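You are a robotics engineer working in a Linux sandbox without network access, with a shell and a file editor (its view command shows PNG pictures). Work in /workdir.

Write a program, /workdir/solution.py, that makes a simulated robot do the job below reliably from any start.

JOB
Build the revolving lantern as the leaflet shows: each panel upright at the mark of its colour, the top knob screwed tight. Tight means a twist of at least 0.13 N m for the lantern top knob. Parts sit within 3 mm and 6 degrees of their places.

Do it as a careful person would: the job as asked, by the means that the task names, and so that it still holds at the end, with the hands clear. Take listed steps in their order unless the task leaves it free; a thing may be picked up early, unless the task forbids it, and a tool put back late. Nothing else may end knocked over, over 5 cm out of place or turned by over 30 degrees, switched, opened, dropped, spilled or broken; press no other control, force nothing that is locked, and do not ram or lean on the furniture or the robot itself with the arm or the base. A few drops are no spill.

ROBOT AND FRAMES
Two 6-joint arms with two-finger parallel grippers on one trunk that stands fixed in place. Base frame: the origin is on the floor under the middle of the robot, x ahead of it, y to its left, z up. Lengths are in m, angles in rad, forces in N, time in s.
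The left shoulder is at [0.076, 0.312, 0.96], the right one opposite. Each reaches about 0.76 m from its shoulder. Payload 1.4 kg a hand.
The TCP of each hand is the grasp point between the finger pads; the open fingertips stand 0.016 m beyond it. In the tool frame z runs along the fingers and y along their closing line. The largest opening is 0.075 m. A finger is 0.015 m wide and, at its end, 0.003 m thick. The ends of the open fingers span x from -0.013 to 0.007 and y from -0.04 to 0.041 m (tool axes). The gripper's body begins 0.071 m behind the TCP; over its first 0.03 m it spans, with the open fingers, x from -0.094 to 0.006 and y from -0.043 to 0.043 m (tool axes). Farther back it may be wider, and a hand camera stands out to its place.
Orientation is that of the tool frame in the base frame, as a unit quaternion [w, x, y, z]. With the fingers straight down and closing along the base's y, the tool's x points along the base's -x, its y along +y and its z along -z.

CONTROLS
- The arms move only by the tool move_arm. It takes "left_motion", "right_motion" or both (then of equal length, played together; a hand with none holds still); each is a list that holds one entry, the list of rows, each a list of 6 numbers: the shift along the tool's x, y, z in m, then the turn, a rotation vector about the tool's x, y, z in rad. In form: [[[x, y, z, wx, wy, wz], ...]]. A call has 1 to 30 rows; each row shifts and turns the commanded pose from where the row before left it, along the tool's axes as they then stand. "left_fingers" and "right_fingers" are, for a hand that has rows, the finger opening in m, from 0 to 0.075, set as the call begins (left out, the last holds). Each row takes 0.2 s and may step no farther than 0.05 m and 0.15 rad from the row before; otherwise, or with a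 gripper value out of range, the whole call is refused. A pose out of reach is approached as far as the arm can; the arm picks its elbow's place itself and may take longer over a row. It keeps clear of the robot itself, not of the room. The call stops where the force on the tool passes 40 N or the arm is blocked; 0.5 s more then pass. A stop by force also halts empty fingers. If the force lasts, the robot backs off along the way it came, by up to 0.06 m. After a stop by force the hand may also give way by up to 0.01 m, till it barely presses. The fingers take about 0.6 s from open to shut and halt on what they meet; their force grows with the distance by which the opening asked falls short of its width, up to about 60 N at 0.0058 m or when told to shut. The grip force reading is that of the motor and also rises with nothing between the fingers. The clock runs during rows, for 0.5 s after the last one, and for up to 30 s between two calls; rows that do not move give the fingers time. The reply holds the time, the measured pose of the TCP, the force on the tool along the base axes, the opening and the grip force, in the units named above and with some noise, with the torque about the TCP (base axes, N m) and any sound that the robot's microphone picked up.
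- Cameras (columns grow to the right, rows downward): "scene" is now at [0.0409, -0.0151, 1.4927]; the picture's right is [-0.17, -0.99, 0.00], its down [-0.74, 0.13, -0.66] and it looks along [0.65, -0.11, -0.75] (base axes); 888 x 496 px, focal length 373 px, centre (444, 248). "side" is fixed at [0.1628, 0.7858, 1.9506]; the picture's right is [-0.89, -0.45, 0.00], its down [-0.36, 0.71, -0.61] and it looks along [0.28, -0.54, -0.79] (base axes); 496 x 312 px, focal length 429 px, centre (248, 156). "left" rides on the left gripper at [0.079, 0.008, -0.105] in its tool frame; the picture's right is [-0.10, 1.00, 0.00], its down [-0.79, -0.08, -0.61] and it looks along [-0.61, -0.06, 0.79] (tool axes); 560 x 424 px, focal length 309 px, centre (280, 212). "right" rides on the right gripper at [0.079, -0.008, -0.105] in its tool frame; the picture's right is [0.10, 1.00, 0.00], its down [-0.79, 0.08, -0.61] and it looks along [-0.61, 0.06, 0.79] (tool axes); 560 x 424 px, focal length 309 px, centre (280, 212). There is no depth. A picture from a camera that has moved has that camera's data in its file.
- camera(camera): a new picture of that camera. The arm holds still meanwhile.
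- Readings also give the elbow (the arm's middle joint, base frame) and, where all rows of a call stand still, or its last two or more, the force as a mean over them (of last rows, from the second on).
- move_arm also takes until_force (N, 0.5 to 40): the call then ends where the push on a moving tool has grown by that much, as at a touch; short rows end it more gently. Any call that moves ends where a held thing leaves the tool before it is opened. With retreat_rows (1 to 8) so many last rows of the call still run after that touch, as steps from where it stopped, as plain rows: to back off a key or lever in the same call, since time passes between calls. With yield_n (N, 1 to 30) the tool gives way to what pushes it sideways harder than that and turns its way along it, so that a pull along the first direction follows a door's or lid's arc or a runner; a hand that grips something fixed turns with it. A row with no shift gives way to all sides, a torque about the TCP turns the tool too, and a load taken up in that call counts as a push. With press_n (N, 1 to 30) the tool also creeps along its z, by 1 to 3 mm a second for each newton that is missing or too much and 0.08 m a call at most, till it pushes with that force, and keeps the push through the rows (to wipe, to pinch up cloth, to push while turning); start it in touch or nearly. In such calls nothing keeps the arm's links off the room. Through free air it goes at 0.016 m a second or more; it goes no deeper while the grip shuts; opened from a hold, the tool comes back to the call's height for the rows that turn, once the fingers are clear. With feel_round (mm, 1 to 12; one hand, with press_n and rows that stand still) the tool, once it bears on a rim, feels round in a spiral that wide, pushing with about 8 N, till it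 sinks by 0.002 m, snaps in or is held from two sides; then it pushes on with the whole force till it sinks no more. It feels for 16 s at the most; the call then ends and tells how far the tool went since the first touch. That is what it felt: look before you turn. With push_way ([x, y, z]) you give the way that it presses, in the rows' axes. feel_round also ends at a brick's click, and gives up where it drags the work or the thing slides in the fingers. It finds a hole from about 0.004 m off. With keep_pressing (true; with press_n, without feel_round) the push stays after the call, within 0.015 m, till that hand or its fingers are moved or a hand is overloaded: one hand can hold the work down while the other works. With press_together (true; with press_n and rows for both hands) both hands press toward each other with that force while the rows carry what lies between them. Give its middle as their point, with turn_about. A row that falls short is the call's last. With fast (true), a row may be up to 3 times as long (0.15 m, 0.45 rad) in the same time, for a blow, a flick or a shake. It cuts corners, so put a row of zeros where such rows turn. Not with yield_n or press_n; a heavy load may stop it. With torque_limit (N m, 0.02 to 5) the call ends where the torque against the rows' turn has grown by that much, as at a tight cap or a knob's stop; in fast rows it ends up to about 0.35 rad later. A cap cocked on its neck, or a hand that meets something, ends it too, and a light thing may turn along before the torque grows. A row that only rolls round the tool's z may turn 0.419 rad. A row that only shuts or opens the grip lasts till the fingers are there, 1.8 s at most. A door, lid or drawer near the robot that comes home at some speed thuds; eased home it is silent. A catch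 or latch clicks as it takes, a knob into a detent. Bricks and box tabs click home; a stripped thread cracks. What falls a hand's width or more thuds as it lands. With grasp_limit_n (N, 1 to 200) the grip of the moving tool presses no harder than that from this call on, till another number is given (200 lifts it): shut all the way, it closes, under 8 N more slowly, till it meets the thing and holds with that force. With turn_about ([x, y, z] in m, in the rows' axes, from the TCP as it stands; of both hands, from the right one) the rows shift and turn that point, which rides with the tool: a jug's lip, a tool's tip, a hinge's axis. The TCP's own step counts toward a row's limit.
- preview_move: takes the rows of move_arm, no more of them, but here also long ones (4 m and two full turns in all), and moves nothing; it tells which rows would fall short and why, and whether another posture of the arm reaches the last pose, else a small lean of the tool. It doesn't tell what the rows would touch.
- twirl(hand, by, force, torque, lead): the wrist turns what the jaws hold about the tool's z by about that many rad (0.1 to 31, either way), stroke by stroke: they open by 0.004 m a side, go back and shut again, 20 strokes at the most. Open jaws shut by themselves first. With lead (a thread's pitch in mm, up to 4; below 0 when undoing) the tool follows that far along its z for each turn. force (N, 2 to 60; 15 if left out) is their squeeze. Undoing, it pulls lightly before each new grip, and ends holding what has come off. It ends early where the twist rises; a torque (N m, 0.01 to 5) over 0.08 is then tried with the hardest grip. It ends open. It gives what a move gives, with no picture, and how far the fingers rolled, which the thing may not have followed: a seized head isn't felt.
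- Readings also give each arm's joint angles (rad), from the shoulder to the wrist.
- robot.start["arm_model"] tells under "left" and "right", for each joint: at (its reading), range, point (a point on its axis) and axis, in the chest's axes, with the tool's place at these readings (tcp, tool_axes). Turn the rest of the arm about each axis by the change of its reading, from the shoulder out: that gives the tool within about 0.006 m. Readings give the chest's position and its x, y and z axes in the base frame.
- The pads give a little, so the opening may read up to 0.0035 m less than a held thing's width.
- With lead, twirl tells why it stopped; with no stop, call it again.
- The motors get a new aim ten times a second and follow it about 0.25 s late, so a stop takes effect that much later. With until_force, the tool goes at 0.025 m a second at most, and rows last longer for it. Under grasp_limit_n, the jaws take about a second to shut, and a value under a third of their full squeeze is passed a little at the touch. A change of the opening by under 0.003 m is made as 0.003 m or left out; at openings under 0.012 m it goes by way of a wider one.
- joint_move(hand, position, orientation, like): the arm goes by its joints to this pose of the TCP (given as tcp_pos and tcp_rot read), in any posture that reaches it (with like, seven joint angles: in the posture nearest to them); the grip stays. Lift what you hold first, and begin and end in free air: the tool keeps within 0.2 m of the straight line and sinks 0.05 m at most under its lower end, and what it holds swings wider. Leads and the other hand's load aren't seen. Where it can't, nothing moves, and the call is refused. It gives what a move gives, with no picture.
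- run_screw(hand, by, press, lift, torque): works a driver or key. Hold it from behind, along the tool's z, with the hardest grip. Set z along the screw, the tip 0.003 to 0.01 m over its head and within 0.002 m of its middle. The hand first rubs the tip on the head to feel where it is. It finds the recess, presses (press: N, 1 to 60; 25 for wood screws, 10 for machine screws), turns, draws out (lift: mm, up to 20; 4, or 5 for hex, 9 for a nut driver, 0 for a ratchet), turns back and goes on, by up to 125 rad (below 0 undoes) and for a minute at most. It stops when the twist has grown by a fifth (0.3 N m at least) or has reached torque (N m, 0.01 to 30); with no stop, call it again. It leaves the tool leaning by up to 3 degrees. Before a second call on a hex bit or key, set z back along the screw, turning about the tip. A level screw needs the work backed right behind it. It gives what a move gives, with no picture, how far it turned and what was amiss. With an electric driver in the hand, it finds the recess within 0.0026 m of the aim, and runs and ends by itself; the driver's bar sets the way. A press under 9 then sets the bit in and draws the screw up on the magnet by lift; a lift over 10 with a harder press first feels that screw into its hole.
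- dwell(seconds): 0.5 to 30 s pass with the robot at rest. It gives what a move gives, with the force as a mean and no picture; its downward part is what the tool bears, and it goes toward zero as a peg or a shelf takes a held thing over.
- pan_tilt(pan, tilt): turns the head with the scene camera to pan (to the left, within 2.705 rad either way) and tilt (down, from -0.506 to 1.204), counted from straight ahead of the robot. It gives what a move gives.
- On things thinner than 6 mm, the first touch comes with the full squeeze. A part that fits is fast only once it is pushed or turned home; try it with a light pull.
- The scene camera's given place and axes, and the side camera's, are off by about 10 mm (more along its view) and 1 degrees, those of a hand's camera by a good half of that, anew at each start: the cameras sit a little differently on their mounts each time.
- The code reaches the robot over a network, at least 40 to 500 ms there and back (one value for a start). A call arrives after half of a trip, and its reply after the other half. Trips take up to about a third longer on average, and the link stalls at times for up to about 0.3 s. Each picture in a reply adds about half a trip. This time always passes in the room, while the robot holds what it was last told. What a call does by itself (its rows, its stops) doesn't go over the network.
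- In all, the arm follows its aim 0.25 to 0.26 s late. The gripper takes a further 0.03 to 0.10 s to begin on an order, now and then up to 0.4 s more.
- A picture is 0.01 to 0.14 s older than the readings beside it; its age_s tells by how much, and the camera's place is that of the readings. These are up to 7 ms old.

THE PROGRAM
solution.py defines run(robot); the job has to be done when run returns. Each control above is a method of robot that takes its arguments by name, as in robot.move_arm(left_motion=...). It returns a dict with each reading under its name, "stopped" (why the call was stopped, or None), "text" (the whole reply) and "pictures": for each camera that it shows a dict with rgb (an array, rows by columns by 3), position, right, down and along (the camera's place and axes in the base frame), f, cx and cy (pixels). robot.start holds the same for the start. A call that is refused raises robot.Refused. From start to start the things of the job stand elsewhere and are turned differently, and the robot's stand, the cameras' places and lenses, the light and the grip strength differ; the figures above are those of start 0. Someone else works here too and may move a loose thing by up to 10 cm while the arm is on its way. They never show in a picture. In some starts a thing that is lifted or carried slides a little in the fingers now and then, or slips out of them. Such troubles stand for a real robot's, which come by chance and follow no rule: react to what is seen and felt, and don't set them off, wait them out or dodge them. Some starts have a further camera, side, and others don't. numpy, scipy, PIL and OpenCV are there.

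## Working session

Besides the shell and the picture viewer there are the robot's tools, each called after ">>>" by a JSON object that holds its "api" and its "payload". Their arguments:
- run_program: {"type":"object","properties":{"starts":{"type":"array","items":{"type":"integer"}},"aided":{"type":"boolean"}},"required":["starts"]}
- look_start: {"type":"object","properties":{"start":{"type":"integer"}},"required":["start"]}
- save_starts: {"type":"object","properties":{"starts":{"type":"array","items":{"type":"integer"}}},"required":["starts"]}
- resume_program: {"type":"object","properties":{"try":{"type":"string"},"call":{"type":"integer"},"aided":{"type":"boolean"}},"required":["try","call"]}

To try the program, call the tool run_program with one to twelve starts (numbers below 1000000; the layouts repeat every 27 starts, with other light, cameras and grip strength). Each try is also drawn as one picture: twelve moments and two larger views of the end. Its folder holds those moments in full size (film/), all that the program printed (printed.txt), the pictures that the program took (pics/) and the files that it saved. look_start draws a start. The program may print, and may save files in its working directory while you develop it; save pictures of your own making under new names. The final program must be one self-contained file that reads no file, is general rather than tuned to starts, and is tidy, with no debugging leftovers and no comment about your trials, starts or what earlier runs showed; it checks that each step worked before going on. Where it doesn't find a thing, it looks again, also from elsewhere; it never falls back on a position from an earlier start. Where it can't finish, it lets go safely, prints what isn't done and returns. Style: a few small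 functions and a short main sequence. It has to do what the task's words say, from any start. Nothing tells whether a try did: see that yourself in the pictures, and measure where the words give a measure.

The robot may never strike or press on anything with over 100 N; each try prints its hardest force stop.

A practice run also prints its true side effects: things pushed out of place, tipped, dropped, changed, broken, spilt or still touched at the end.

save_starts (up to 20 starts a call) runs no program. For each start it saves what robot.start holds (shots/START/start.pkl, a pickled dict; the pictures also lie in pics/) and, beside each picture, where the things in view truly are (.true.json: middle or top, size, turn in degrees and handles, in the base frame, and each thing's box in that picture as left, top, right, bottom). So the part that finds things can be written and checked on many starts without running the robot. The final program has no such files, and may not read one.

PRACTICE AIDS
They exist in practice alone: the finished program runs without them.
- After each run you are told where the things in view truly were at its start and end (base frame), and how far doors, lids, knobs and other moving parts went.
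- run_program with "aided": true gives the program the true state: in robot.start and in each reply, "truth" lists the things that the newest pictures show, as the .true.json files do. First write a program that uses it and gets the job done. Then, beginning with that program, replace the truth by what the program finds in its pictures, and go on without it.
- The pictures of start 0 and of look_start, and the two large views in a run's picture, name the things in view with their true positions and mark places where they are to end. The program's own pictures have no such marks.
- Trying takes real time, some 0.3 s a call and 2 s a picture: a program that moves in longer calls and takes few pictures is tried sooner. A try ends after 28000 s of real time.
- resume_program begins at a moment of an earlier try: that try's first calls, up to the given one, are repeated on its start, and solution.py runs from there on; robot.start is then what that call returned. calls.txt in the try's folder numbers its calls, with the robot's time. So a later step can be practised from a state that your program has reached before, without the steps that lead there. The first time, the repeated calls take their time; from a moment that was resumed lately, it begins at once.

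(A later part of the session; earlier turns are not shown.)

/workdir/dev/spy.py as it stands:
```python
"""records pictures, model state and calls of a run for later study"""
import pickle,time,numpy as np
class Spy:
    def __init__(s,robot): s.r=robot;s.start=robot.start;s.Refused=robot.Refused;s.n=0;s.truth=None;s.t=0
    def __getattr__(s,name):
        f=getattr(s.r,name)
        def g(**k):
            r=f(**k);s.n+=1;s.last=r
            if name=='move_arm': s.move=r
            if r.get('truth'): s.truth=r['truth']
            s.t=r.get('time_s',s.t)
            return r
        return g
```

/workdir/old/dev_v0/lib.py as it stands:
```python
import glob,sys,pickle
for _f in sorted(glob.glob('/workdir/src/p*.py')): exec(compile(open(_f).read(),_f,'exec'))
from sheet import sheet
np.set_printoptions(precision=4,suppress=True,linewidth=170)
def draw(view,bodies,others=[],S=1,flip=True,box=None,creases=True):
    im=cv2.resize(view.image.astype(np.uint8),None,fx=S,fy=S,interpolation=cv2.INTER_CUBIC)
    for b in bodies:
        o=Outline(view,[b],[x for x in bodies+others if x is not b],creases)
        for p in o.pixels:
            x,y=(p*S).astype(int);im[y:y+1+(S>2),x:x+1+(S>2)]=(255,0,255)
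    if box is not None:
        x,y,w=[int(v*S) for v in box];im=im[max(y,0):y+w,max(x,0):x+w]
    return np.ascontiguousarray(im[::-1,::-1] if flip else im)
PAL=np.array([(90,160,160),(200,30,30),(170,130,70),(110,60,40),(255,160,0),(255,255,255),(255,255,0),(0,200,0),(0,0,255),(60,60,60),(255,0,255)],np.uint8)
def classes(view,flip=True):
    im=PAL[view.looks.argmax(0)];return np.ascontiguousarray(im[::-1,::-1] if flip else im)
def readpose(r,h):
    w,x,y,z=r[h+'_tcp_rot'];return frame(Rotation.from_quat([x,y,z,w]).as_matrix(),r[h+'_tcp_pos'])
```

```bash
cd /workdir; grep -v "^ \[\|^  down" runs/030_start37/log.txt | cut -c1-200 | head -150; cat dev/tile.py | head -60; cat dev/tail.py
```

```text
== raise_arms  ok: call 3, view 0, 8 s, cpu 5
Trying again: the base is not to be seen where it was.
calibration 5.0 [array([-1.8, -0.5, -0. , -6.6, -0.2,  0.8]), array([-2.9, -0.1,  0.8, -1.7, -0. ,  2.3])] [0.5581 0.0404 0.74  ] -121.55589974886423
head [  0.8 -18.2   4.    0.5   1.1   3.1]
 inspect stand True 0.83 [ 0.3  0.8 -1.7  1.7  0.2  0.3]
 inspect rack False 0.37 [-30.   -7.6 -10.7  -1.4   0.3   0.8]
 inspect rack True 0.81 [-2.2  3.6 -4.6  1.3  0.5  0.5]
 inspect roof True 0.99 [ -2.7  10.5 -11.6   2.    1.5   0.2]
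 inspect drum True 0.93 [-3.2 -1.8 -2.1 -0.3  1.1 -1.5]
 inspect light True 0.96 [ 1.5  1.5 -2.4  0.1 -0.  -2.5]
 inspect knob True 0.91 [-1.2  2.  -3.1 -7.5  0.3 -0. ]
head [  5.1 -23.   -5.   -1.6  -0.3   0.1]
== survey  ok: call 62, view 23, 200 s, cpu 51
regrasp knob right 5 5 lean 90 [ 0.51 -0.24] False
 reach knob right tilt 5 change [ 0.5  0.8  0.4 -0.1 -0.3 -1.4] 0.91
 inspect knob True 0.76 [-1.8 -7.4 -0.3  2.   0.1  0.1]
regrasp knob right 20 50 lean 20 [ 0.51 -0.22] False
 reach knob right tilt 20 change [-2.4  0.7  1.5 -0.2 -0.5  0.6] 0.88
 inspect knob True 0.65 [   3.4    1.1   -3.3  -20.    13.1 -111.9]
shift [155.3  15.5   0.    0.    0.   18.6] 0.01
 reach base left tilt 40 change [-2.9  0.3  2.  -0.4 -0.1 -0.1] 0.78
["left hand out of reach, approached as far as the arm can: row 4 (row 4: the arm can't take that pose from this posture; short by 0.008 m and 0.0 rad)"]
Trying again: the left arm stopped: out of reach.
 inspect base True 0.97 [11.7 14.9  9.8  8.2 -5.4 -0.5]
 reach light right tilt 5 change [-2.9  0.2  1.4 -0.1 -0.1  2.2] 0.77
  sight 0.85 0.82 slid [-1.5 -0.5 -0.5 -0.5  1.2  0.2] base [-2.  -4.4 -3.6] miss [ 6.4 -0.2 30.3  0.9 -0.1  0.8] []
['right hand out of reach, approached as far as the arm can: row 5 (row 5: the arm would meet the other arm; short by 0.003 m and 0.0 rad)']
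Trying again: the right arm stopped: out of reach.
  sight 0.89 0.89 slid [-0.3  0.1  0.3  0.2  0.2 -0.2] base [-0.2 -4.6 -1.7] miss [ 0.5  1.5 26.4 -0.3 -0.5 -0.1] []
  sight 0.88 0.89 slid [ 0.2  0.  -0.2 -0.1 -0.2 -0.1] base [-0.4 -0.5 -0.3] miss [-0.7  0.3 10.8 -0.1 -0.1  0.3] []
  poke 4 [-0.2  0.4  7.4] 3.5 [-0.1  0.5  0.4  0.1  0.2  0.1]
  sight 0.91 0.91 slid [ 0.3 -1.   1.2 -0.2  0.2 -0.2] base [-0.5 -1.8  0.5] miss [ 0.7  0.7 -1.3 -0.  -0.3  0.2] []
  TRUE base [0.465, -0.069, 0.83] -101.0 0 [  0. 180.]
  TRUE light [ -0. -25.] 26.0 0 [18. 49.]
== try_step light ok: call 154, view 43, 413 s, cpu 85
shift [  -0.9 -130.9   -0.9    0.6   -0.2    7.8] 0.01
 reach base right tilt 20 change [ 0.  -2.1  1.7  0.6 -0.3  0.1] 0.93
 inspect base True 0.92 [ 1.2  1.7 -1.1 -0.2  0.3 -1.3]
 reach drum right tilt 25 change [ 1.9  0.9  3.9  1.  -0.   2. ] 0.87
  sight 0.84 0.83 slid [-0.2 -0.3  0.1 -0.1 -0.  -1.7] base [-2.8 -2.5 -3.1] miss [ -0.5  -2.7 140.3   0.6  -0.1  -1.8] []
  sight 0.83 0.78 slid [ 0.   0.1 -0.1 -0.1 -0.  -0.8] base [ 0.4 -0.1  0.3] miss [  0.5  -0.1 125.   -0.1  -0.   -0.4] []
  sight 0.82 0.75 slid [-0.  -0.2  0.  -0.3  0.  -0.1] base [-0.5 -0.2  0.3] miss [-0.8 -0.6 70.8 -0.3  0.2  0.3] []
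  poke 64 [ 0.2 -0.4 68.1] 6 [ 0.5  0.  58.6  0.  -0.3  0. ]
  sight 0.81 0.79 slid [-0.   0.   0.  -0.  -0.  -0.1] base [-0.   0.  -0.4] miss [ 0.6 -0.6 39.1  0.2 -0.1 -0.1] []
  sight 0.81 0.87 slid [ 0.2 -0.6  1.7 -0.1 -0.   0.6] base [ 0.1 -0.3  0.2] miss [ 0.  -0.5 -1.7 -0.1 -0.  -0.6] []
  TRUE base [0.326, -0.055, 0.83] -94.0 0 [  0. 180.]
  TRUE drum [-0.  1.] 116.0 0 [ 62. 130.]
== try_step drum ok: call 214, view 58, 522 s, cpu 98
 reach post 1 left tilt 35 change [ 2.5  1.3  3.4 -0.1 -0.8 -0.3] 0.86
  sight 0.75 0.88 slid [-0.2  0.6 -0.3 -2.2  0.7 -2.8] base [1.6 8.9 1.5] miss [-3.3  0.2 41.8 -1.   1.1 -4.1] []
  sight 0.81 0.89 slid [ 1.7  0.5  1.  -2.1 -0.9 -2.9] base [-0.9 -1.9  3.8] miss [-2.1 -3.3 20.  -0.6  0.2 -3.1] []
  sight 0.8 0.88 slid [ 0.1  0.1 -0.1 -0.1 -0.2 -0.1] base [ 0.9 -0.2 -0.3] miss [ 0.4 -1.2 19.1  0.2  0.  -0. ] []
  poke 11 [-0.8 -0.5 16.5] 8.5 [-0.6 -0.1 10.6 -0.3  0.2 -0. ]
  poke 11 [-0.1  0.1 16.1] 8.5 [-0.5 -0.4 10.5 -0.1 -0.1 -0.1]
  sight 0.82 0.87 slid [-0.   0.   0.  -0.  -0.2  0.1] base [-0.3  0.2  0.4] miss [-0.8  0.1 17.4  0.1 -0.1 -0.1] []
  poke 11 [ 0.1  0.2 14.2] 8.5 [-0.9 -0.9 10.9 -0.4  0.4  0. ]
  poke 11 [ 0.6 -0.  14.9] 8.5 [-1.3 -0.1 10.  -0.3  0.2 -0. ]
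  sight 0.82 0.88 slid [-0. -0. -0. -0. -0.  0.] base [-0.3 -0.  -0.1] miss [ 0.2  0.5 18.1  0.1 -0.1 -0. ] []
  poke 11 [-0.6 -0.4 14.9] 8.5 [-1.  -0.7 10.5 -0.1  0.2  0.1]
  poke 11 [ 0.5  0.3 15.3] 8.5 [-1.  -0.6 10.6 -0.2  0.2  0. ]
  sight 0.83 0.88 slid [-0.  -0.   0.  -0.  -0.2  0. ] base [0.6 0.4 0.2] miss [ 0.3  0.8 18.   0.2 -0.1 -0. ] []
  poke 11 [ 1.  -0.6 16.8] 1 [-1.8 -0.8 14.  -0.2  0.2  0. ]
  poke 11 [-0.  -0.8 15.5] 8.5 [-0.3 -0.4  9.9 -0.  -0.   0. ]
Trying again: the post 1 does not go in.
  sight 0.94 0.96 slid [-1.  -0.9  1.1  2.9  1.2  4.2] base [4.8 5.5 2.5] miss [ 3.7  1.  40.6 -1.1 -0.5  6.8] []
  sight 0.91 0.96 slid [-0.  -0.2 -0.   1.  -0.2  1.3] base [-0.7 -0.6  0.3] miss [ 2.7 -1.9 20.  -0.4 -1.   1.7] []
  sight 0.91 0.93 slid [ 0.1 -0.1 -0.3  0.6  0.   0.7] base [ 0.9  0.6 -0.4] miss [-0.5 -0.4 16.4  0.4 -0.3  0.4] []
  poke 11 [ 0.6  0.  15.4] 6 [-0.1  0.7  4.9  0.2  0.1 -0.1]
  sight 0.93 0.94 slid [112.5  -0.3   1.9   0.   -0.   90. ] base [-1.6  0.4  0.2] miss [  0.5  -0.3  -1.9   0.    0.  -90. ] []
  TRUE base [0.327, -0.055, 0.83] -94.0 0 [  0. 180.]
== try_step post 1 ok: call 332, view 83, 720 s, cpu 116
 reach post 2 left tilt 20 change [ 0.1 -0.6  0.5  0.1  0.5  0.4] 0.87
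  sight 0.84 0.88 slid [-1.1 -0.   1.6  0.9  1.1  0.9] base [1.1 9.3 2. ] miss [-5.   3.5 40.8 -2.1  0.5  1.3] []
  sight 0.82 0.92 slid [ 0.3  0.1 -1.5 -0.1 -0.2 -0.3] base [ 0.5 -0.1  0.2] miss [-0.1 -1.  16.8  0.2 -0.2 -0.5] []
  poke 11 [ 0.3  0.5 14.1] 8.5 [ 0.7 -0.   3.5  0.2 -0.1 -0. ]
  sight 0.86 0.91 slid [-112.   112.     1.2   -0.    -0.   180. ] base [ 0.4 -0.7  0.4] miss [   0.    -0.    -1.2    0.     0.  -180. ] []
  TRUE base [0.327, -0.055, 0.83] -94.0 0 [  0. 180.]
== try_step post 2 ok: call 365, view 92, 783 s, cpu 129
 reach post 3 left tilt 15 change [ 1.8 -0.5 -0.7 -0.1 -0.4  0.7] 0.89
  sight 0.82 0.9 slid [-0.9  0.2  0.7  0.3  0.5 -0.2] base [7.5 3.7 1.5] miss [ 5.3  0.7 38.8 -0.9 -1.8  0.9] []
  sight 0.8 0.93 slid [ 0.2 -0.  -0.2  0.1 -0.3  0.1] base [-0.5 -1.2 -0.7] miss [ 2.4 -2.  18.8  0.1 -0.7  0. ] []
  sight 0.79 0.91 slid [-1.8 -0.2 -0.8  0.3  1.2  0.8] base [-1.2  2.4 -0.5] miss [-2.2 -1.7 17.  -1.   0.2  0.4] []
  sight 0.78 0.89 slid [-0.   0.1 -0.  -0.2 -0.1 -0.5] base [ 0.5 -0.4  0.5] miss [ 0.1  0.6 17.  -0.1  0.  -0.4] []
  poke 11 [-0.1 -0.4 15.6] 6 [-0.7 -0.5  5.3 -0.2  0.3 -0.1]
  sight 0.81 0.92 slid [-112.1   -0.7    2.     0.    -0.    90. ] base [-0.9  0.5 -0.1] miss [ -0.1  -0.7  -2.    0.    0.  -90. ] []
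  TRUE base [0.327, -0.055, 0.83] -94.0 0 [  0. 180.]
== try_step post 3 ok: call 403, view 105, 860 s, cpu 147
 reach post 4 left tilt 20 change [-0.9  0.  -0.  -0.2  0.1 -0.1] 0.92
  sight 0.78 0.91 slid [-0.8  0.3 -1.1  0.4  0.5 -0.7] base [7.9 8.2 2.4] miss [ 4.   0.5 38.9 -1.  -2.1  0.1] []
  sight 0.81 0.9 slid [-1.  -0.   1.  -0.1  0.2 -0.3] base [-1.4  1.   1.3] miss [ 0.  -2.2 16.9  0.4  0.   0.1] []
  sight 0.8 0.9 slid [ 0.3 -0.   0.4  0.1 -0.1  0.3] base [1.1 0.5 0.8] miss [-0.6 -0.5 18.7 -0.   0.   0.4] []
  poke 11 [-0.3  0.1 15.8] 8.5 [-0.8 -0.3  4.8 -0.2 -0.   0. ]
  sight 0.85 0.92 slid [   0.  -112.6    1.    -0.    -0.    90. ] base [-1.6  0.2 -0.1] miss [  0.   -0.6  -1.    0.    0.  -90. ] []
  TRUE base [0.327, -0.055, 0.83] -94.0 0 [  0. 180.]
  TRUE post [ 56. -56.] 269.0 0 [ 10. 158.]
  TRUE post [-55. -56.] 270.0 0 [ 10. 158.]
  TRUE post [-56.  55.] -1.0 0 [ 10. 158.]
  TRUE post [56. 56.] 269.0 0 [ 10. 158.]
== try_step post 4 ok: call 439, view 116, 927 s, cpu 156
 reach green right tilt 35 change [ 2.7  2.   7.9  1.2  0.  -0.6] 0.86
  sight 0.87 0.91 slid [-0.6 -0.1  1.9  0.1  0.1  0. ] base [-2.  -1.5 -3.1] miss [  0.1  -0.5 151.6   1.1   0.5   1.4] []
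  sight 0.86 0.9 slid [ 0.3 -0.  -0.4 -0.   0.  -0. ] base [-0.7  0.1 -0.4] miss [ -0.3   0.  142.4   0.2   0.1  -0.5] []
  poke 134 [  0.3  -1.1 138.8] 6 [  0.2   0.2 127.5  -0.   -0.    0. ]
  sight 0.88 0.9 slid [ 0.   0.   0.2 -0.   0.  -0. ] base [-0.   0.7  0.1] miss [  0.3   0.4 125.9   0.1   0.    0. ] []
  poke 120 [ -0.    0.2 124.2] 6 [ -1.    0.5 112.9   0.2   0.2   0.1]
  sight 0.89 0.93 slid [-0.1 -0.1 -0.4 -0.   0.2  0. ] base [-0.1  0.1 -0.4] miss [ 0.4 -0.3 95.8 -0.4 -0.  -0.2] []
  sight 0.85 0.8 slid [-0.5  0.8  0.1  1.8  0.2  0.1] base [ 1.  -1.9  1. ] miss [-0.5  0.  -1.   1.8  0.2 -0.1] []
  TRUE base [0.327, -0.055, 0.83] -94.0 0 [  0. 180.]
  TRUE green [-1. 56.] 0.0 1 [ 24. 143.]
== try_step green ok: call 493, view 129, 1014 s, cpu 166
 reach yellow right tilt 30 change [-0.6 -0.6  0.4 -0.3 -0.1  0. ] 0.83
  sight 0.83 0.86 slid [-1.4 -0.1  0.  -0.   2.   0. ] base [-0.1 -1.7 -3.5] miss [  2.6  -1.  154.6  -0.3  -2.    1. ] []
  sight 0.81 0.87 slid [ 0.1 -0.  -0.2 -0.   0.1 -0. ] base [ 0.3  0.2 -0. ] miss [  0.1   1.  140.3  -0.1   0.    0.2] []
  poke 134 [ -0.5   0.1 137.6] 6 [  0.2   1.  128.4   0.2   0.   -0. ]
  sight 0.84 0.86 slid [ 0.   0.   0.1 -0.   0.  -0. ] base [-0.1  0.   0.1] miss [ -0.3   0.1 125.1   0.    0.1  -0.2] []
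  poke 120 [ -0.3   0.7 123.4] 6 [ -0.3  -0.5 112.5   0.    0.1  -0.3]
  sight 0.83 0.84 slid [-0.4 -0.  -0.  -0.1  0.1  0. ] base [-1.2 -1.1 -0. ] miss [-0.3 -0.9 91.9 -0.1  0.  -0.1] []
  sight 0.86 0.85 slid [-0.5  0.4  1.1  0.2  0.2  0.1] base [-0.5 -0.2  0.1] miss [-0.4 -0.5 -0.1 -0.2  0.2 -0.1] []
  TRUE base [0.327, -0.055, 0.83] -94.0 0 [  0. 180.]
  TRUE yellow [56. -0.] 270.0 0 [ 24. 143.]
== try_step yellow ok: call 544, view 142, 1105 s, cpu 178
 reach blue right tilt 35 change [ 0.2  0.3 -0.5  0.  -0.  -0.6] 0.93
  sight 0.76 0.86 slid [-1.3  0.   2.6  0.1  0.7 -0. ] base [-1.2  0.4 -0.8] miss [ -2.4  -0.6 157.2  -0.3  -0.8   0.6] [5.3]
Trying again: a post leans.
 reach tip left tilt 25 change [ 0.3  1.9 -0.5  0.  -0.4 -0.4] 0.64
  sight 0.84 0.8 slid [-1.3  0.  -1.7 -0.1  2.2  0.1] base [ 0.1 -1.  -0.1] miss [  1.2   0.  150.2  -1.1  -1.9   1.4] []
  sight 0.85 0.86 slid [-0.4  0.1  0.7  0.   0.   0. ] base [0.5 0.3 0.5] miss [ -0.1   0.1 140.3  -0.5   0.1   0.4] []
  poke 134 [ -0.4   0.3 138.5] 6 [ -0.7   0.  128.6   0.    0.1  -0.1]
  sight 0.83 0.88 slid [-0.1  0.   0.1 -0.  -0.   0. ] base [-0.6 -0.3 -0. ] miss [  0.7  -0.8 126.1  -0.   -0.   -0.3] []
  poke 120 [  0.1  -0.5 123.9] 6 [  0.8  -0.2 114.2   0.1  -0.2  -0.2]
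  sight 0.84 0.91 slid [ 0.3 -0.1 -1.2 -0.1 -0.3 -0. ] base [-0.7 -1.1 -0.1] miss [ 1.1 -1.2 94.3  0.  -0.2 -0.2] []
  sight 0.86 0.93 slid [ 0.2  0.1  2.1 -0.1 -0.1 -0.2] base [-1.5 -0.2 -0.9] miss [-0.3  0.2 -0.   0.1 -0.1  0.2] []
  TRUE base [0.327, -0.055, 0.83] -94.0 0 [  0. 180.]
  TRUE blue [-56.  -1.] 270.0 0 [ 24. 143.]
== try_step blue ok: call 612, view 160, 1244 s, cpu 202
 reach red right tilt 25 change [ 1.9 -0.2 -1.   0.  -0.1 -0.1] 0.99
  sight 0.77 0.83 slid [ 0.7 -0.2  1.  -0.1 -0.2  0.1] base [-5.7  1.3 -1.3] miss [ -2.4  -2.  157.5  -0.1   0.6  -0. ] []
  sight 0.77 0.83 slid [ 0.  -0.  -0.2 -0.  -0.   0. ] base [-0.7  0.2  0.1] miss [ -0.9  -0.8 141.4  -0.1   0.1   0.3] []
  poke 134 [  0.1  -0.1 137.8] 6 [  0.8   0.9 127.5  -0.   -0.2  -0.1]
  sight 0.79 0.83 slid [-0.1  0.   0.   0.   0.1 -0. ] base [-0.4 -0.9 -0.6] miss [  0.3   0.3 126.8  -0.1  -0.2  -0.2] []
  poke 120 [  0.4  -0.5 124. ] 6 [  0.6   0.3 114.5  -0.1  -0.1   0. ]
  sight 0.75 0.8 slid [ 0.   0.  -0.1 -0.   0.1 -0.1] base [-0.   0.3 -0. ] miss [ 0.8  0.7 95.5 -0.1 -0.2 -0.1] []
  sight 0.78 0.75 slid [ 1.3 -1.1  0.3 -0.6 -0.4 -0.1] base [-0.2  0.5 -0.1] miss [ 1.  -0.8 -0.6 -0.6 -0.4  0.1] []
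  TRUE base [0.327, -0.055, 0.83] -94.0 0 [  0. 180.]
  TRUE red [ -1. -57.] 0.0 0 [ 24. 143.]
== try_step red ok: call 662, view 173, 1342 s, cpu 231
 reach roof left tilt 30 change [-9.   2.6  9.3 -0.8 -2.3  0.6] 0.96
  sight 0.84 0.85 slid [ 4.1 -0.4 -1.1 -3.5 -0.5 -6.6] base [4.2 2.2 2. ] miss [ 3.3  4.  53.   1.1 -0.1 -6.6] [2.9]
Trying again: a post leans.
['stopped in row 12 (left hand): the held thing left the tool; the commanded pose is now the measured one']
"""python3 tile.py RUN START|- n,n,n [x,y,w]: the program's views with the model drawn in"""
from lib import *
def tile(ims,cols=3,w=600,out='/tmp/a.jpg'):
    ims=[cv2.imread(f) if isinstance(f,str) else f for f in ims]
    ims=[cv2.resize(i,(w,int(i.shape[0]*w/i.shape[1])),interpolation=cv2.INTER_AREA) for i in ims]
    h=max(i.shape[0] for i in ims);ims=[np.pad(i,((0,h-i.shape[0]),(0,0),(0,0))) for i in ims]
    while len(ims)%cols: ims.append(ims[0]*0)
    cv2.imwrite(out,np.vstack([np.hstack(ims[i:i+cols]) for i in range(0,len(ims),cols)]),[1,90])
def rundir(run,s='-'): return glob.glob(f'/workdir/runs/{int(run):03d}_start'+(s if s!='-' else '*'))[0]
def scene(d,n):
    from mock import cell_for
    k=pickle.load(open(f'{d}/v/{int(n):03d}.pkl','rb'));rgb=cv2.imdecode(k['jpg'],1)
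    v=View(dict(rgb=rgb,f=k['f'],cx=rgb.shape[1]/2,cy=rgb.shape[0]/2),k['pose'],k['tint'])
    c=cell_for(0);c.things={n:Body(n,SHAPES[n.split()[0]],T) for n,T,p in k['bodies'] if n.split()[0] in SHAPES}
    for a,(q,w,m) in zip(c.arms,k['arms']): a.width=w;a.mount=m;a.stand_at(chain(a.root,q)[-1])
    for n,T,p in k['bodies']:
        if p in c.things: c.things[n].attach(c.things[p])
    return k,v,c
if __name__=='__main__':
    d=rundir(*sys.argv[1:3]);ims=[]
    for n in sys.argv[3].split(','):
        k,v,c=scene(d,n);S=2;box=None
        if len(sys.argv)>4:
            name,w=sys.argv[4].split(',')[:2];w=int(w);S=max(2,round(600/w));z=float((sys.argv[4].split(',')+[0])[2])
            p=v.project(apply(c.things[name].pose,np.array([0,0,z*MM])));box=(*np.clip(p-w/2,0,v.size-w),w)
        im=draw(v,list(c.things.values()),[b for a in c.arms for b in a.bodies()],S=S,flip=v.size[0]<600,box=box)[...,::-1].copy()
        cv2.putText(im,k['label'],(5,25),0,0.8,(0,255,255),2);ims.append(im)
    cols=min(len(ims),3) if len(ims)!=4 else 2
    tile(ims,cols,min({1:1120,2:800,3:600}[cols],ims[0].shape[1]))

import os,sys,time,pickle
sys.path.insert(0,'/workdir/dev')
from spy import Spy
np.set_printoptions(precision=4,suppress=True,linewidth=170)
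def show(d): return (d*np.repeat([1e3,1/DEG],3)).round(1)
NAMES={'lantern base':'base','battery tea light':'light','paper fish drum':'drum','grooved post':'post','carp panel':'red','moon panel':'yellow','lotus panel':'green','boat panel':'blue','lantern roof':'roof','lantern top knob':'knob','slotted block':'rack','post block':'stand'}
def debug(cell,views,label):
    r=cell.robot
    for view in (views if isinstance(views,list) else [views]):
        n=len(r.shots);r.shots.append(label)
        os.makedirs('v',exist_ok=True)
        pickle.dump(dict(label=f'{n} {label} call {r.n}',jpg=cv2.imencode('.png',view.image.astype(np.uint8))[1],f=view.f,pose=view.pose,tint=view.table_tint,truth=r.truth,bodies=[(b.name,b.pose,b.parent.name if b.parent else None) for b in cell.things.values()],arms=[(a.q,a.width,a.mount) for a in cell.arms],offsets=[a.offsets for a in cell.arms]),open(f'v/{n:03d}.pkl','wb'))
        open('views.txt','a').write(f'{n} {label} call {r.n}\n')
def truth(cell,*names):
    base=[t for t in cell.robot.truth or [] if t['name']=='lantern base']
    for t in cell.robot.truth or []:
        if NAMES.get(t['name']) in names and base:
            d=(np.array(t['centre'])-base[0]['centre'])@rz(base[0]['yaw']*DEG)*1e3
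            if norm(d[:2])<130: print('  TRUE',NAMES[t['name']],d[:2].round() if t is not base[0] else t['centre'],t['yaw']-base[0]['yaw']*(t is not base[0]),t.get('tilt'),(np.array(t.get('foot_top_z'))*1e3-740).round())
_run,_persist=run,persist
def persist(cell,action,*details,**k):
    ok=_persist(cell,action,*details,**k);r=cell.robot
    if details: truth(cell,'base',details[0].name,'post'*(details[0].name=='post 4'))
    print(f'== {action.__name__} {details[0].name if details else ""} {"ok" if ok else "FAILED"}: call {r.n}, view {len(r.shots)}, {r.t:.0f} s, cpu {time.process_time():.0f}')
    return ok
def run(robot):
    r=Spy(robot);r.shots=[]
    import builtins,io
    log=open('log.txt','w',buffering=1);real=builtins.print
    def both(*a,**k):
        real(*a,**k,file=log)
        if str(a[0] if a else '').startswith(('Trying','Not done','The lantern')): real(*a,**k)
    globals()['print']=both
    _run(r)
```

```bash
cd /workdir; grep -v "^  down" runs/030_start37/log.txt | cut -c1-200 | tail -42; tail -30 runs/030_start37/views.txt | tr '\n' ';'; ls runs/030_start37 runs/030_start37/film
```

```text
  sight 0.84 0.85 slid [ 4.1 -0.4 -1.1 -3.5 -0.5 -6.6] base [4.2 2.2 2. ] miss [ 3.3  4.  53.   1.1 -0.1 -6.6] [2.9]
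Trying again: a post leans.
['stopped in row 12 (left hand): the held thing left the tool; the commanded pose is now the measured one']
Trying again: the roof has slipped out of the fingers.
 inspect roof False 0.17 [ 0. -0.  0. -0.  0. -0.]
 inspect roof True 0.74 [-31.7  -3.    2.3  -5.4  -4.9  -7.6]
 [base 0.78/425 6] [stand 0.65/52 2] [rack 0.91/87 6] [roof 0.23/113 3] [knob 0.89/15 2]
 inspect roof True 0.96 [ 0.4  1.1 21.3  0.1 -1.2  0.2]
 reach tip right tilt 10 change [-1.   1.8  5.  -0.8 -1.  -0.5] 0.75
regrasp roof left 5 5 lean 0 [0.36 0.5 ] True
 reach roof left tilt 5 change [-0.  0. -0. -0. -0. -0.] 0.42
 inspect roof False 0.49 [ 12.1 -10.3   2.6  -0.   -0.1   0.1]
 inspect roof True 0.96 [-1.   1.5 21.8  0.3 -0.  -0.2]
Trying again: the roof is not where it was.
 [base 0.79/418 6] [stand 0.64/52 2] [rack 0.92/87 6] [roof 0.21/113 1] [knob 0.87/15 2]
 inspect roof True 0.54 [  3.9 -10.4  11.9  -2.4  -0.8   0.8]
regrasp roof left 0 2 lean 0 [0.36 0.5 ] True
 reach roof left tilt 0 change [-0.  0.  0. -0. -0. -0.] 0.47
 inspect roof True 0.98 [ 0.   9.5 18.8  2.3  0.7 -0.4]
Trying again: the roof is not where it was.
 [base 0.79/417 7] [stand 0.64/52 2] [rack 0.91/87 6] [roof 0.70/108 11] [knob 0.87/15 2]
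 reach roof left tilt 15 change [-0.  0.  0.  0. -0.  0.] 0.27
 inspect roof True 0.54 [ 3.1 -9.5 12.5 -2.3 -0.6  0.7]
Trying again: the roof is not where it was.
 [base 0.79/417 6] [stand 0.61/53 2] [rack 0.92/87 6] [roof 0.73/108 9] [knob 0.87/15 2]
regrasp roof left 5 6 lean 0 [0.36 0.5 ] False
 reach roof left tilt 5 change [ 0. -0.  0.  0.  0. -0.] 0.37
 inspect roof True 0.99 [-4.1  9.8 18.5  2.4  0.6 -0.9]
Trying again: the roof is not where it was.
 [base 0.78/417 6] [stand 0.64/52 2] [rack 0.91/87 6] [roof 0.71/108 13] [knob 0.86/15 2]
regrasp roof left 15 15 lean 0 [0.36 0.5 ] True
 reach roof left tilt 15 change [-0.  0.  0.  0.  0.  0.] 0.38
 inspect roof True 0.98 [ 1.2 -0.9 21.8 -0.1  0.   0.3]
Trying again: the roof is not where it was.
 [base 0.79/418 7] [stand 0.62/52 2] [rack 0.91/87 6] [roof 0.70/109 11] [knob 0.88/15 2]
 reach roof left tilt 15 change [ 0.  0.  0. -0. -0. -0.] 0.26
 inspect roof True 0.94 [-0.1 -0.3 21.2  0.1 -0.2  0.2]
Trying again: the roof is not where it was.
  TRUE base [0.327, -0.055, 0.83] -94.0 0 [  0. 180.]
== try_step roof FAILED: call 742, view 202, 1546 s, cpu 260
== stand_clear  ok: call 743, view 202, 1551 s, cpu 260
Not done: fitting roof, fitting knob, tightening the knob.
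172 sight red call 662;173 look over call 666;174 reach roof call 668;175 watch call 679;176 sight roof call 682;177 sight roof call 682;178 inspect roof call 687;179 inspect roof call 689;180 look over call 691;181 inspect roof call 693;182 reach tip call 696;183 reach roof call 705;184 inspect roof call 707;185 inspect roof call 709;186 look over call 712;187 inspect roof call 714;188 reach roof call 716;189 inspect roof call 718;190 look over call 720;191 reach roof call 722;192 inspect roof call 724;193 look over call 726;194 reach roof call 728;195 inspect roof call 730;196 look over call 732;197 reach roof call 734;198 inspect roof call 736;199 look over call 738;200 reach roof call 740;201 inspect roof call 742;runs/030_start37:
calls.txt
film
film.png
log.txt
pics
printed.txt
solution.py
v
views.txt

runs/030_start37/film:
00_0s.png
01_60s.png
02_152s.png
03_225s.png
04_368s.png
05_629s.png
06_736s.png
07_942s.png
08_1119s.png
09_1330s.png
10_1525s.png
11_1551s.png
```

```bash
cd /workdir; grep -n "left the tool" -B6 -A3 runs/030_start37/calls.txt | cut -c1-260; cat dev/dry.py; cat dev/mock.py
```

```text
"""dev only: the planning of the whole job with perfect arms and eyes"""
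import lib
from mock import *
def follow(self,poses,step=.03,fingers=None,rest=0,**o):
    if fingers is not None: self.width=fingers
    if self.leeway(np.array(poses)).min()<-0.02: print('   !out of reach',self.name,self.leeway(np.array(poses)).min().round(2),sys._getframe(2).f_code.co_name,sys._getframe(3).f_code.co_name)
    self.stand_at(poses[-1]);self.aim=self.reading
def set_fingers(self,width,force=200):
    self.width=width or sys._getframe(1).f_locals['grip'].width*MM;self.stand_at(self.reading)
class V: pose=np.eye(4)
def find_again(cell,body):
    if not body.parent and 5*DEG<lean(body.pose)<40*DEG: body.pose=resting(body.shape,np.eye(3),body.middle)
    elif not body.parent: body.pose=resting(body.shape,body.pose[:3,:3],body.middle)
def refit(self,*a,**k): self.share=1;return True
Arm.follow=follow;Arm.set_fingers=set_fingers;Cell.view=lambda s,a=None:V();Cell.refit=refit
lib.find_again=find_again;lib.look_over=lambda c:c.make_room()
Fitting.sight=lambda s:1
def release(self): let_go(self.arm,parent=self.base);self.part.local=self.seat
Fitting.release=release
def quiet(*a,**k):
    t=' '.join(map(str,a))
    if not t.startswith(('  ',' reach')): print('  ',t)
lib.print=quiet
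def dry(s):
    c=cell_for(s);c.robot.Refused=KeyError;c.homes={b:(b.parent,b.local) for b in c.things.values()};c.table_edge=.27
    t=time.time();print('layout',s)
    for step in leaflet():
        if not persist(c,try_step,step,tries=3) : print('   FAILED',step.name,c.things[step.name].middle.round(3));
        if step.name=='light': print('   lantern',c.things['base'].middle[:2].round(2),round(wrap(heading(c.things['base'].pose[:3,0]),np.pi/2)/DEG))
        if step.name=='knob':
            arm=c.nearest_arm(c.things['base']);print('   arc',len(arc_round(c,arm)))
        for a in c.arms:
            if a.held: c.things.pop(a.give().name)
    print('   ',round(time.time()-t),'s',flush=True)
if __name__=='__main__':
    for s in eval(sys.argv[1]): dry(s)
from lib import *
class Dummy: pass
def cell_for(s):
    r=Dummy();r.start=pickle.load(open(f'/workdir/shots/{s}/start.pkl','rb'))
    c=Cell(r);k=0
    B=truth_bodies(s)
    for b in B:
        if b.name=='post': k+=1;b.name=f'post {k}'
        c.things[b.name]=b
    for b in B:
        if b.name.startswith('post'): b.attach(c.things['stand'])
        if b.name in MARKS: b.attach(c.things['rack'])
    for a in c.arms: a.stand_at(chain(a.root,a.parking)[-1]);a.aim=a.reading
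    return c
```

```bash
cd /workdir/dev; python3 tile.py 30 37 174,176,177,178,179,181
```

```text
(no output)
```

View /tmp/a.jpg

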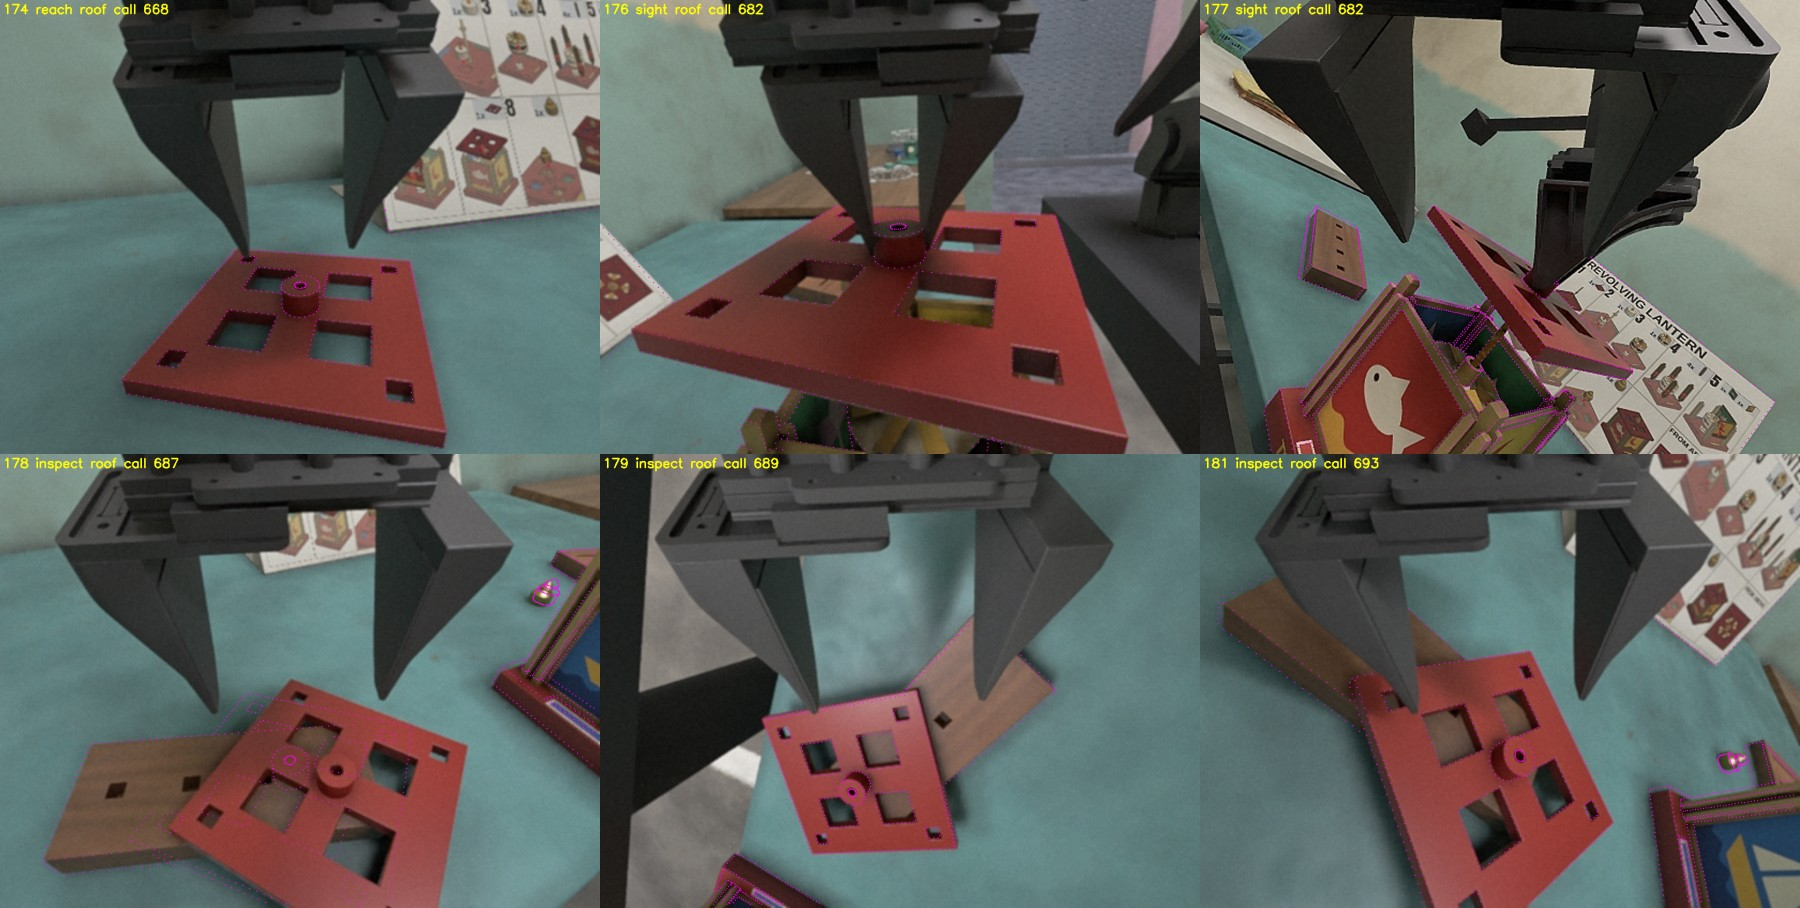

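```bash
cd /workdir; grep -l "left the tool\|slipped" runs/*/printed.txt runs/*/log.txt runs/*/calls.txt 2>/dev/null; echo; for d in runs/*/; do echo -n "$(basename $d):$(wc -l < $d/calls.txt) "; done; echo; sed -n 680,690p runs/030_start37/calls.txt | cut -c1-400
```

```text
runs/029_start30/printed.txt
runs/030_start37/printed.txt
runs/030_start37/log.txt

003_start0:55 004_start0:71 005_start1:103 005_start8:103 006_start0:145 006_start2:145 006_start3:145 007_start1:4 007_start12:4 007_start13:4 007_start15:4 007_start2:4 007_start20:4 007_start21:4 007_start23:4 007_start24:4 007_start4:4 007_start5:4 007_start7:4 008_start0:28 008_start18:27 009_start0:29 009_start1:28 010_start0:30 011_start0:26 012_start27:83 013_start27:131 014_start27:121 015_start27:171 016_start27:176 017_start27:137 018_start27:246 019_start27:103 020_start27:119 021_start27:250 022_start27:250 023_start27:335 024_start30:519 025_start30:664 026_start30:674 027_start31:1119 028_start33:583 028_start35:749 028_start36:593 028_start44:156 029_start30:327 029_start33:596 029_start35:338 029_start44:559 030_start32:798 030_start37:743 030_start39:119 030_start43:774 
680 1399.8 s move_arm
681 1400.0 s camera
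682 1400.3 s camera
683 1404.2 s move_arm
684 1407.3 s move_arm
685 1412.4 s move_arm
686 1414.3 s move_arm
687 1414.5 s camera
688 1421.8 s move_arm
689 1422.0 s camera
690 1426.6 s move_arm
```

```bash
cd /workdir; grep -H "left the tool\|slipped" -B4 runs/*/printed.txt runs/*/log.txt 2>/dev/null | cut -c1-220 | head -80; cat dev/spy.py
```

```text
runs/029_start30/printed.txt-== survey: call 49, 142 s, cpu 30
runs/029_start30/printed.txt- [base 0.91/188 2] [stand 0.88/212 2] [rack 0.75/264 2] [roof 0.99/120 1] [drum 0.92/37 1] [light 0.86/12 1] [knob 0.85/13 2]
runs/029_start30/printed.txt-regrasp knob right 5 5 lean 90 [ 0.43 -0.49] False
runs/029_start30/printed.txt- reach knob right tilt 5 change [ 0.9  1.6  0.3  0.1 -0.2  0.8] 0.74
runs/029_start30/printed.txt:['stopped in row 25 (right hand): the held thing left the tool; the commanded pose is now the measured one']
runs/029_start30/printed.txt:Trying again: the knob has slipped out of the fingers.
--
runs/030_start37/printed.txt-Trying again: the right arm stopped: out of reach.
runs/030_start37/printed.txt-Trying again: the post 1 does not go in.
runs/030_start37/printed.txt-Trying again: a post leans.
runs/030_start37/printed.txt-Trying again: a post leans.
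runs/030_start37/printed.txt:Trying again: the roof has slipped out of the fingers.
--
runs/030_start37/log.txt- [base 0.79/415 8] [stand 0.93/76 1] [rack 0.92/87 6] [roof 0.98/137 6] [knob 0.87/15 2]
runs/030_start37/log.txt- reach roof left tilt 30 change [-9.   2.6  9.3 -0.8 -2.3  0.6] 0.96
runs/030_start37/log.txt-  sight 0.84 0.85 slid [ 4.1 -0.4 -1.1 -3.5 -0.5 -6.6] base [4.2 2.2 2. ] miss [ 3.3  4.  53.   1.1 -0.1 -6.6] [2.9]
runs/030_start37/log.txt-Trying again: a post leans.
runs/030_start37/log.txt:['stopped in row 12 (left hand): the held thing left the tool; the commanded pose is now the measured one']
runs/030_start37/log.txt:Trying again: the roof has slipped out of the fingers.
"""records pictures, model state and calls of a run for later study"""
import pickle,time,numpy as np
class Spy:
    def __init__(s,robot): s.r=robot;s.start=robot.start;s.Refused=robot.Refused;s.n=0;s.truth=None;s.t=0
    def __getattr__(s,name):
        f=getattr(s.r,name)
        def g(**k):
            r=f(**k);s.n+=1;s.last=r
            if name=='move_arm': s.move=r
            if r.get('truth'): s.truth=r['truth']
            s.t=r.get('time_s',s.t)
            return r
        return g
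```

```bash
cd /workdir; tail -75 runs/030_start32/log.txt | cut -c1-160; grep -n "twist\|stroke\|knob" runs/029_start33/printed.txt | tail -60 | cut -c1-160
```

```text
  down [ 0.3 -0.2  2.3  0.1 -0.  -0. ]
  sight 0.89 0.76 slid [-0.9  0.5  0.5  0.3  0.4  0.5] base [0.5 0.6 0.6] miss [-0.   0.6 -0.4 -0.5 -0.1 -0.5] []
  TRUE base [0.418, 0.086, 0.83] -4.0 0 [  0. 180.]
  TRUE knob [0. 0.] -166.0 0 [174. 207.]
== try_step knob ok: call 660, view 172, 1365 s, cpu 231
 [base 0.94/363 3] [stand 0.96/56 3] [rack 0.90/73 2]
 reach knob left tilt 0 change [-1.   0.5  2.2 -0.3  0.3 -0. ] 0.93
  knob 0.9 174.4 [0.4182 0.0854] -4.4
  stroke 31 0.07 [ -0.5   0.3 186.2]
  knob 0.85 174.2 [0.4178 0.0836] -4.4
  knob 0.84 174.2 [0.4178 0.0856] -4.4
  stroke 31 0.13 [  0.4   0.6 186.6]
  knob 0.83 173.0 [0.4178 0.0842] -4.2
  knob 0.87 173.8 [0.4183 0.0861] -4.2
  stroke 31 0.06 [ -1.4  -0.3 187.8]
  knob 0.81 173.1 [0.419  0.0851] -3.6
  knob 0.91 173.3 [0.4185 0.0861] -3.8
  stroke 31 0.05 [ -1.9  -0.9 187. ]
  knob 0.81 171.4 [0.4187 0.085 ] -4.1
  knob 0.86 172.1 [0.418  0.0866] -4.0
  stroke 31 0.03 [ -2.   -1.1 186.7]
  knob 0.84 171.3 [0.4189 0.0852] -4.1
  knob 0.9 171.7 [0.418  0.0851] -4.3
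  stroke 31 0.07 [  0.7   1.9 187.3]
  knob 0.85 170.6 [0.4178 0.0837] -4.3
  knob 0.86 171.3 [0.4179 0.0853] -4.4
  stroke 31 0.1 [  1.    1.7 186.5]
  knob 0.84 170.4 [0.4172 0.0836] -4.4
  knob 0.87 170.4 [0.4188 0.086 ] -4.3
  stroke 31 0.09 [  0.2   1.6 185.8]
  knob 0.84 169.8 [0.4177 0.0839] -4.2
  knob 0.88 170.0 [0.4177 0.0853] -4.5
  stroke 31 0.1 [  0.2   1.1 185.5]
  knob 0.85 169.0 [0.418 0.084] -4.5
  knob 0.92 169.4 [0.4176 0.0856] -4.4
['stopped in row 22 (left hand): the torque grew by the amount asked; the commanded pose is now the measured one']
  stroke 31 -0.05 [ -3.8  -1.4 187.9]
  knob 0.81 167.2 [0.4166 0.0854] -3.5
  knob 0.89 169.1 [0.4164 0.0845] -3.3
  twist 0.015 0.09 0.014
  twist 0.03 0.17 0.028
  twist 0.045 0.2 0.033
  twist 0.06 0.21 0.031
  twist 0.075 0.18 0.03
  twist 0.09 0.23 0.035
  twist 0.105 0.24 0.034
  twist 0.12 0.25 0.031
  twist 0.135 0.22 0.029
  twist 0.15 0.25 0.036
  twist 0.165 0.26 0.037
  twist 0.18 0.26 0.036
  twist 0.195 0.27 0.036
  knob 0.88 168.8 [0.4167 0.0844] -3.9
['stopped in row 2 (left hand): the torque grew by the amount asked; the commanded pose is now the measured one']
  stroke 31 -0.11 [ -0.1   0.1 188.5]
  knob 0.91 169.2 [0.4169 0.086 ] -3.6
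  knob 0.87 168.6 [0.417  0.0869] -3.7
  twist 0.015 0.13 0.029
  twist 0.03 0.24 0.043
  twist 0.045 0.22 0.051
  twist 0.06 0.2 0.05
  twist 0.075 0.23 0.048
  twist 0.09 0.26 0.049
  twist 0.105 0.28 0.049
  twist 0.12 0.15 0.045
  twist 0.135 0.19 0.046
  twist 0.15 0.26 0.046
  twist 0.165 0.3 0.054
  twist 0.18 0.31 0.057
  twist 0.195 0.25 0.049
  TRUE base [0.416, 0.085, 0.83] -4.0 0 [  0. 180.]
  TRUE knob [0. 0.] 168.0 0 [168. 201.]
== tighten knob ok: call 797, view 198, 1720 s, cpu 255
== stand_clear  ok: call 798, view 198, 1724 s, cpu 255
The lantern is built and its knob is tight.
8: inspect knob True 0.9 [ 0.7  1.3 -2.1 -1.2  0.1  0. ]
11: [base 0.91/198 1] [stand 0.91/252 1] [rack 0.74/261 2] [roof 0.97/106 1] [drum 0.92/37 4] [light 0.84/14 2] [knob 0.81/13 5]
12:regrasp knob right 25 25 lean 90 [ 0.48 -0.44] True
13: reach knob right tilt 25 change [ 0.1  0.5 -0.5 -0.7 -0.2 -1.4] 0.89
14: inspect knob True 0.77 [  0.5  -8.4   2.2 -10.4   0.4   0.3]
15:regrasp knob right 20 50 lean 20 [ 0.36 -0.5 ] False
16: reach knob right tilt 20 change [ 0.6 -0.9  1.  -0.4 -0.3  1.2] 0.84
17: inspect knob True 0.6 [ -1.5   3.   -4.   26.3   7.6 149.2]
30: [base 0.92/219 3] [stand 0.92/252 1] [rack 0.74/262 1] [roof 0.98/106 1] [drum 0.93/37 4] [knob 0.92/14 9]
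50: [base 0.95/204 3] [stand 0.93/252 1] [rack 0.74/262 1] [roof 0.97/106 1] [knob 0.90/14 9]
62: [base 0.94/218 5] [stand 0.90/201 3] [rack 0.73/262 1] [roof 0.98/110 1] [knob 0.91/14 9]
73: [base 0.92/256 4] [stand 0.90/161 4] [rack 0.74/262 1] [roof 0.98/117 1] [knob 0.91/14 9]
86: [base 0.93/297 1] [stand 0.95/111 5] [rack 0.74/262 1] [roof 0.97/117 1] [knob 0.91/14 9]
99: [base 0.92/335 2] [stand 0.96/68 1] [rack 0.74/262 1] [roof 0.98/117 1] [knob 0.90/14 9]
112: [base 0.90/352 2] [stand 0.95/68 1] [rack 0.64/211 4] [roof 0.98/117 1] [knob 0.91/14 9]
125: [base 0.88/363 2] [stand 0.96/68 1] [rack 0.79/164 8] [roof 0.98/117 1] [knob 0.90/14 9]
138: [base 0.84/361 2] [stand 0.96/68 1] [rack 0.84/117 7] [roof 0.98/117 2] [knob 0.92/14 9]
152: [base 0.82/377 2] [stand 0.96/68 1] [rack 0.95/73 6] [roof 0.98/117 1] [knob 0.92/14 9]
```

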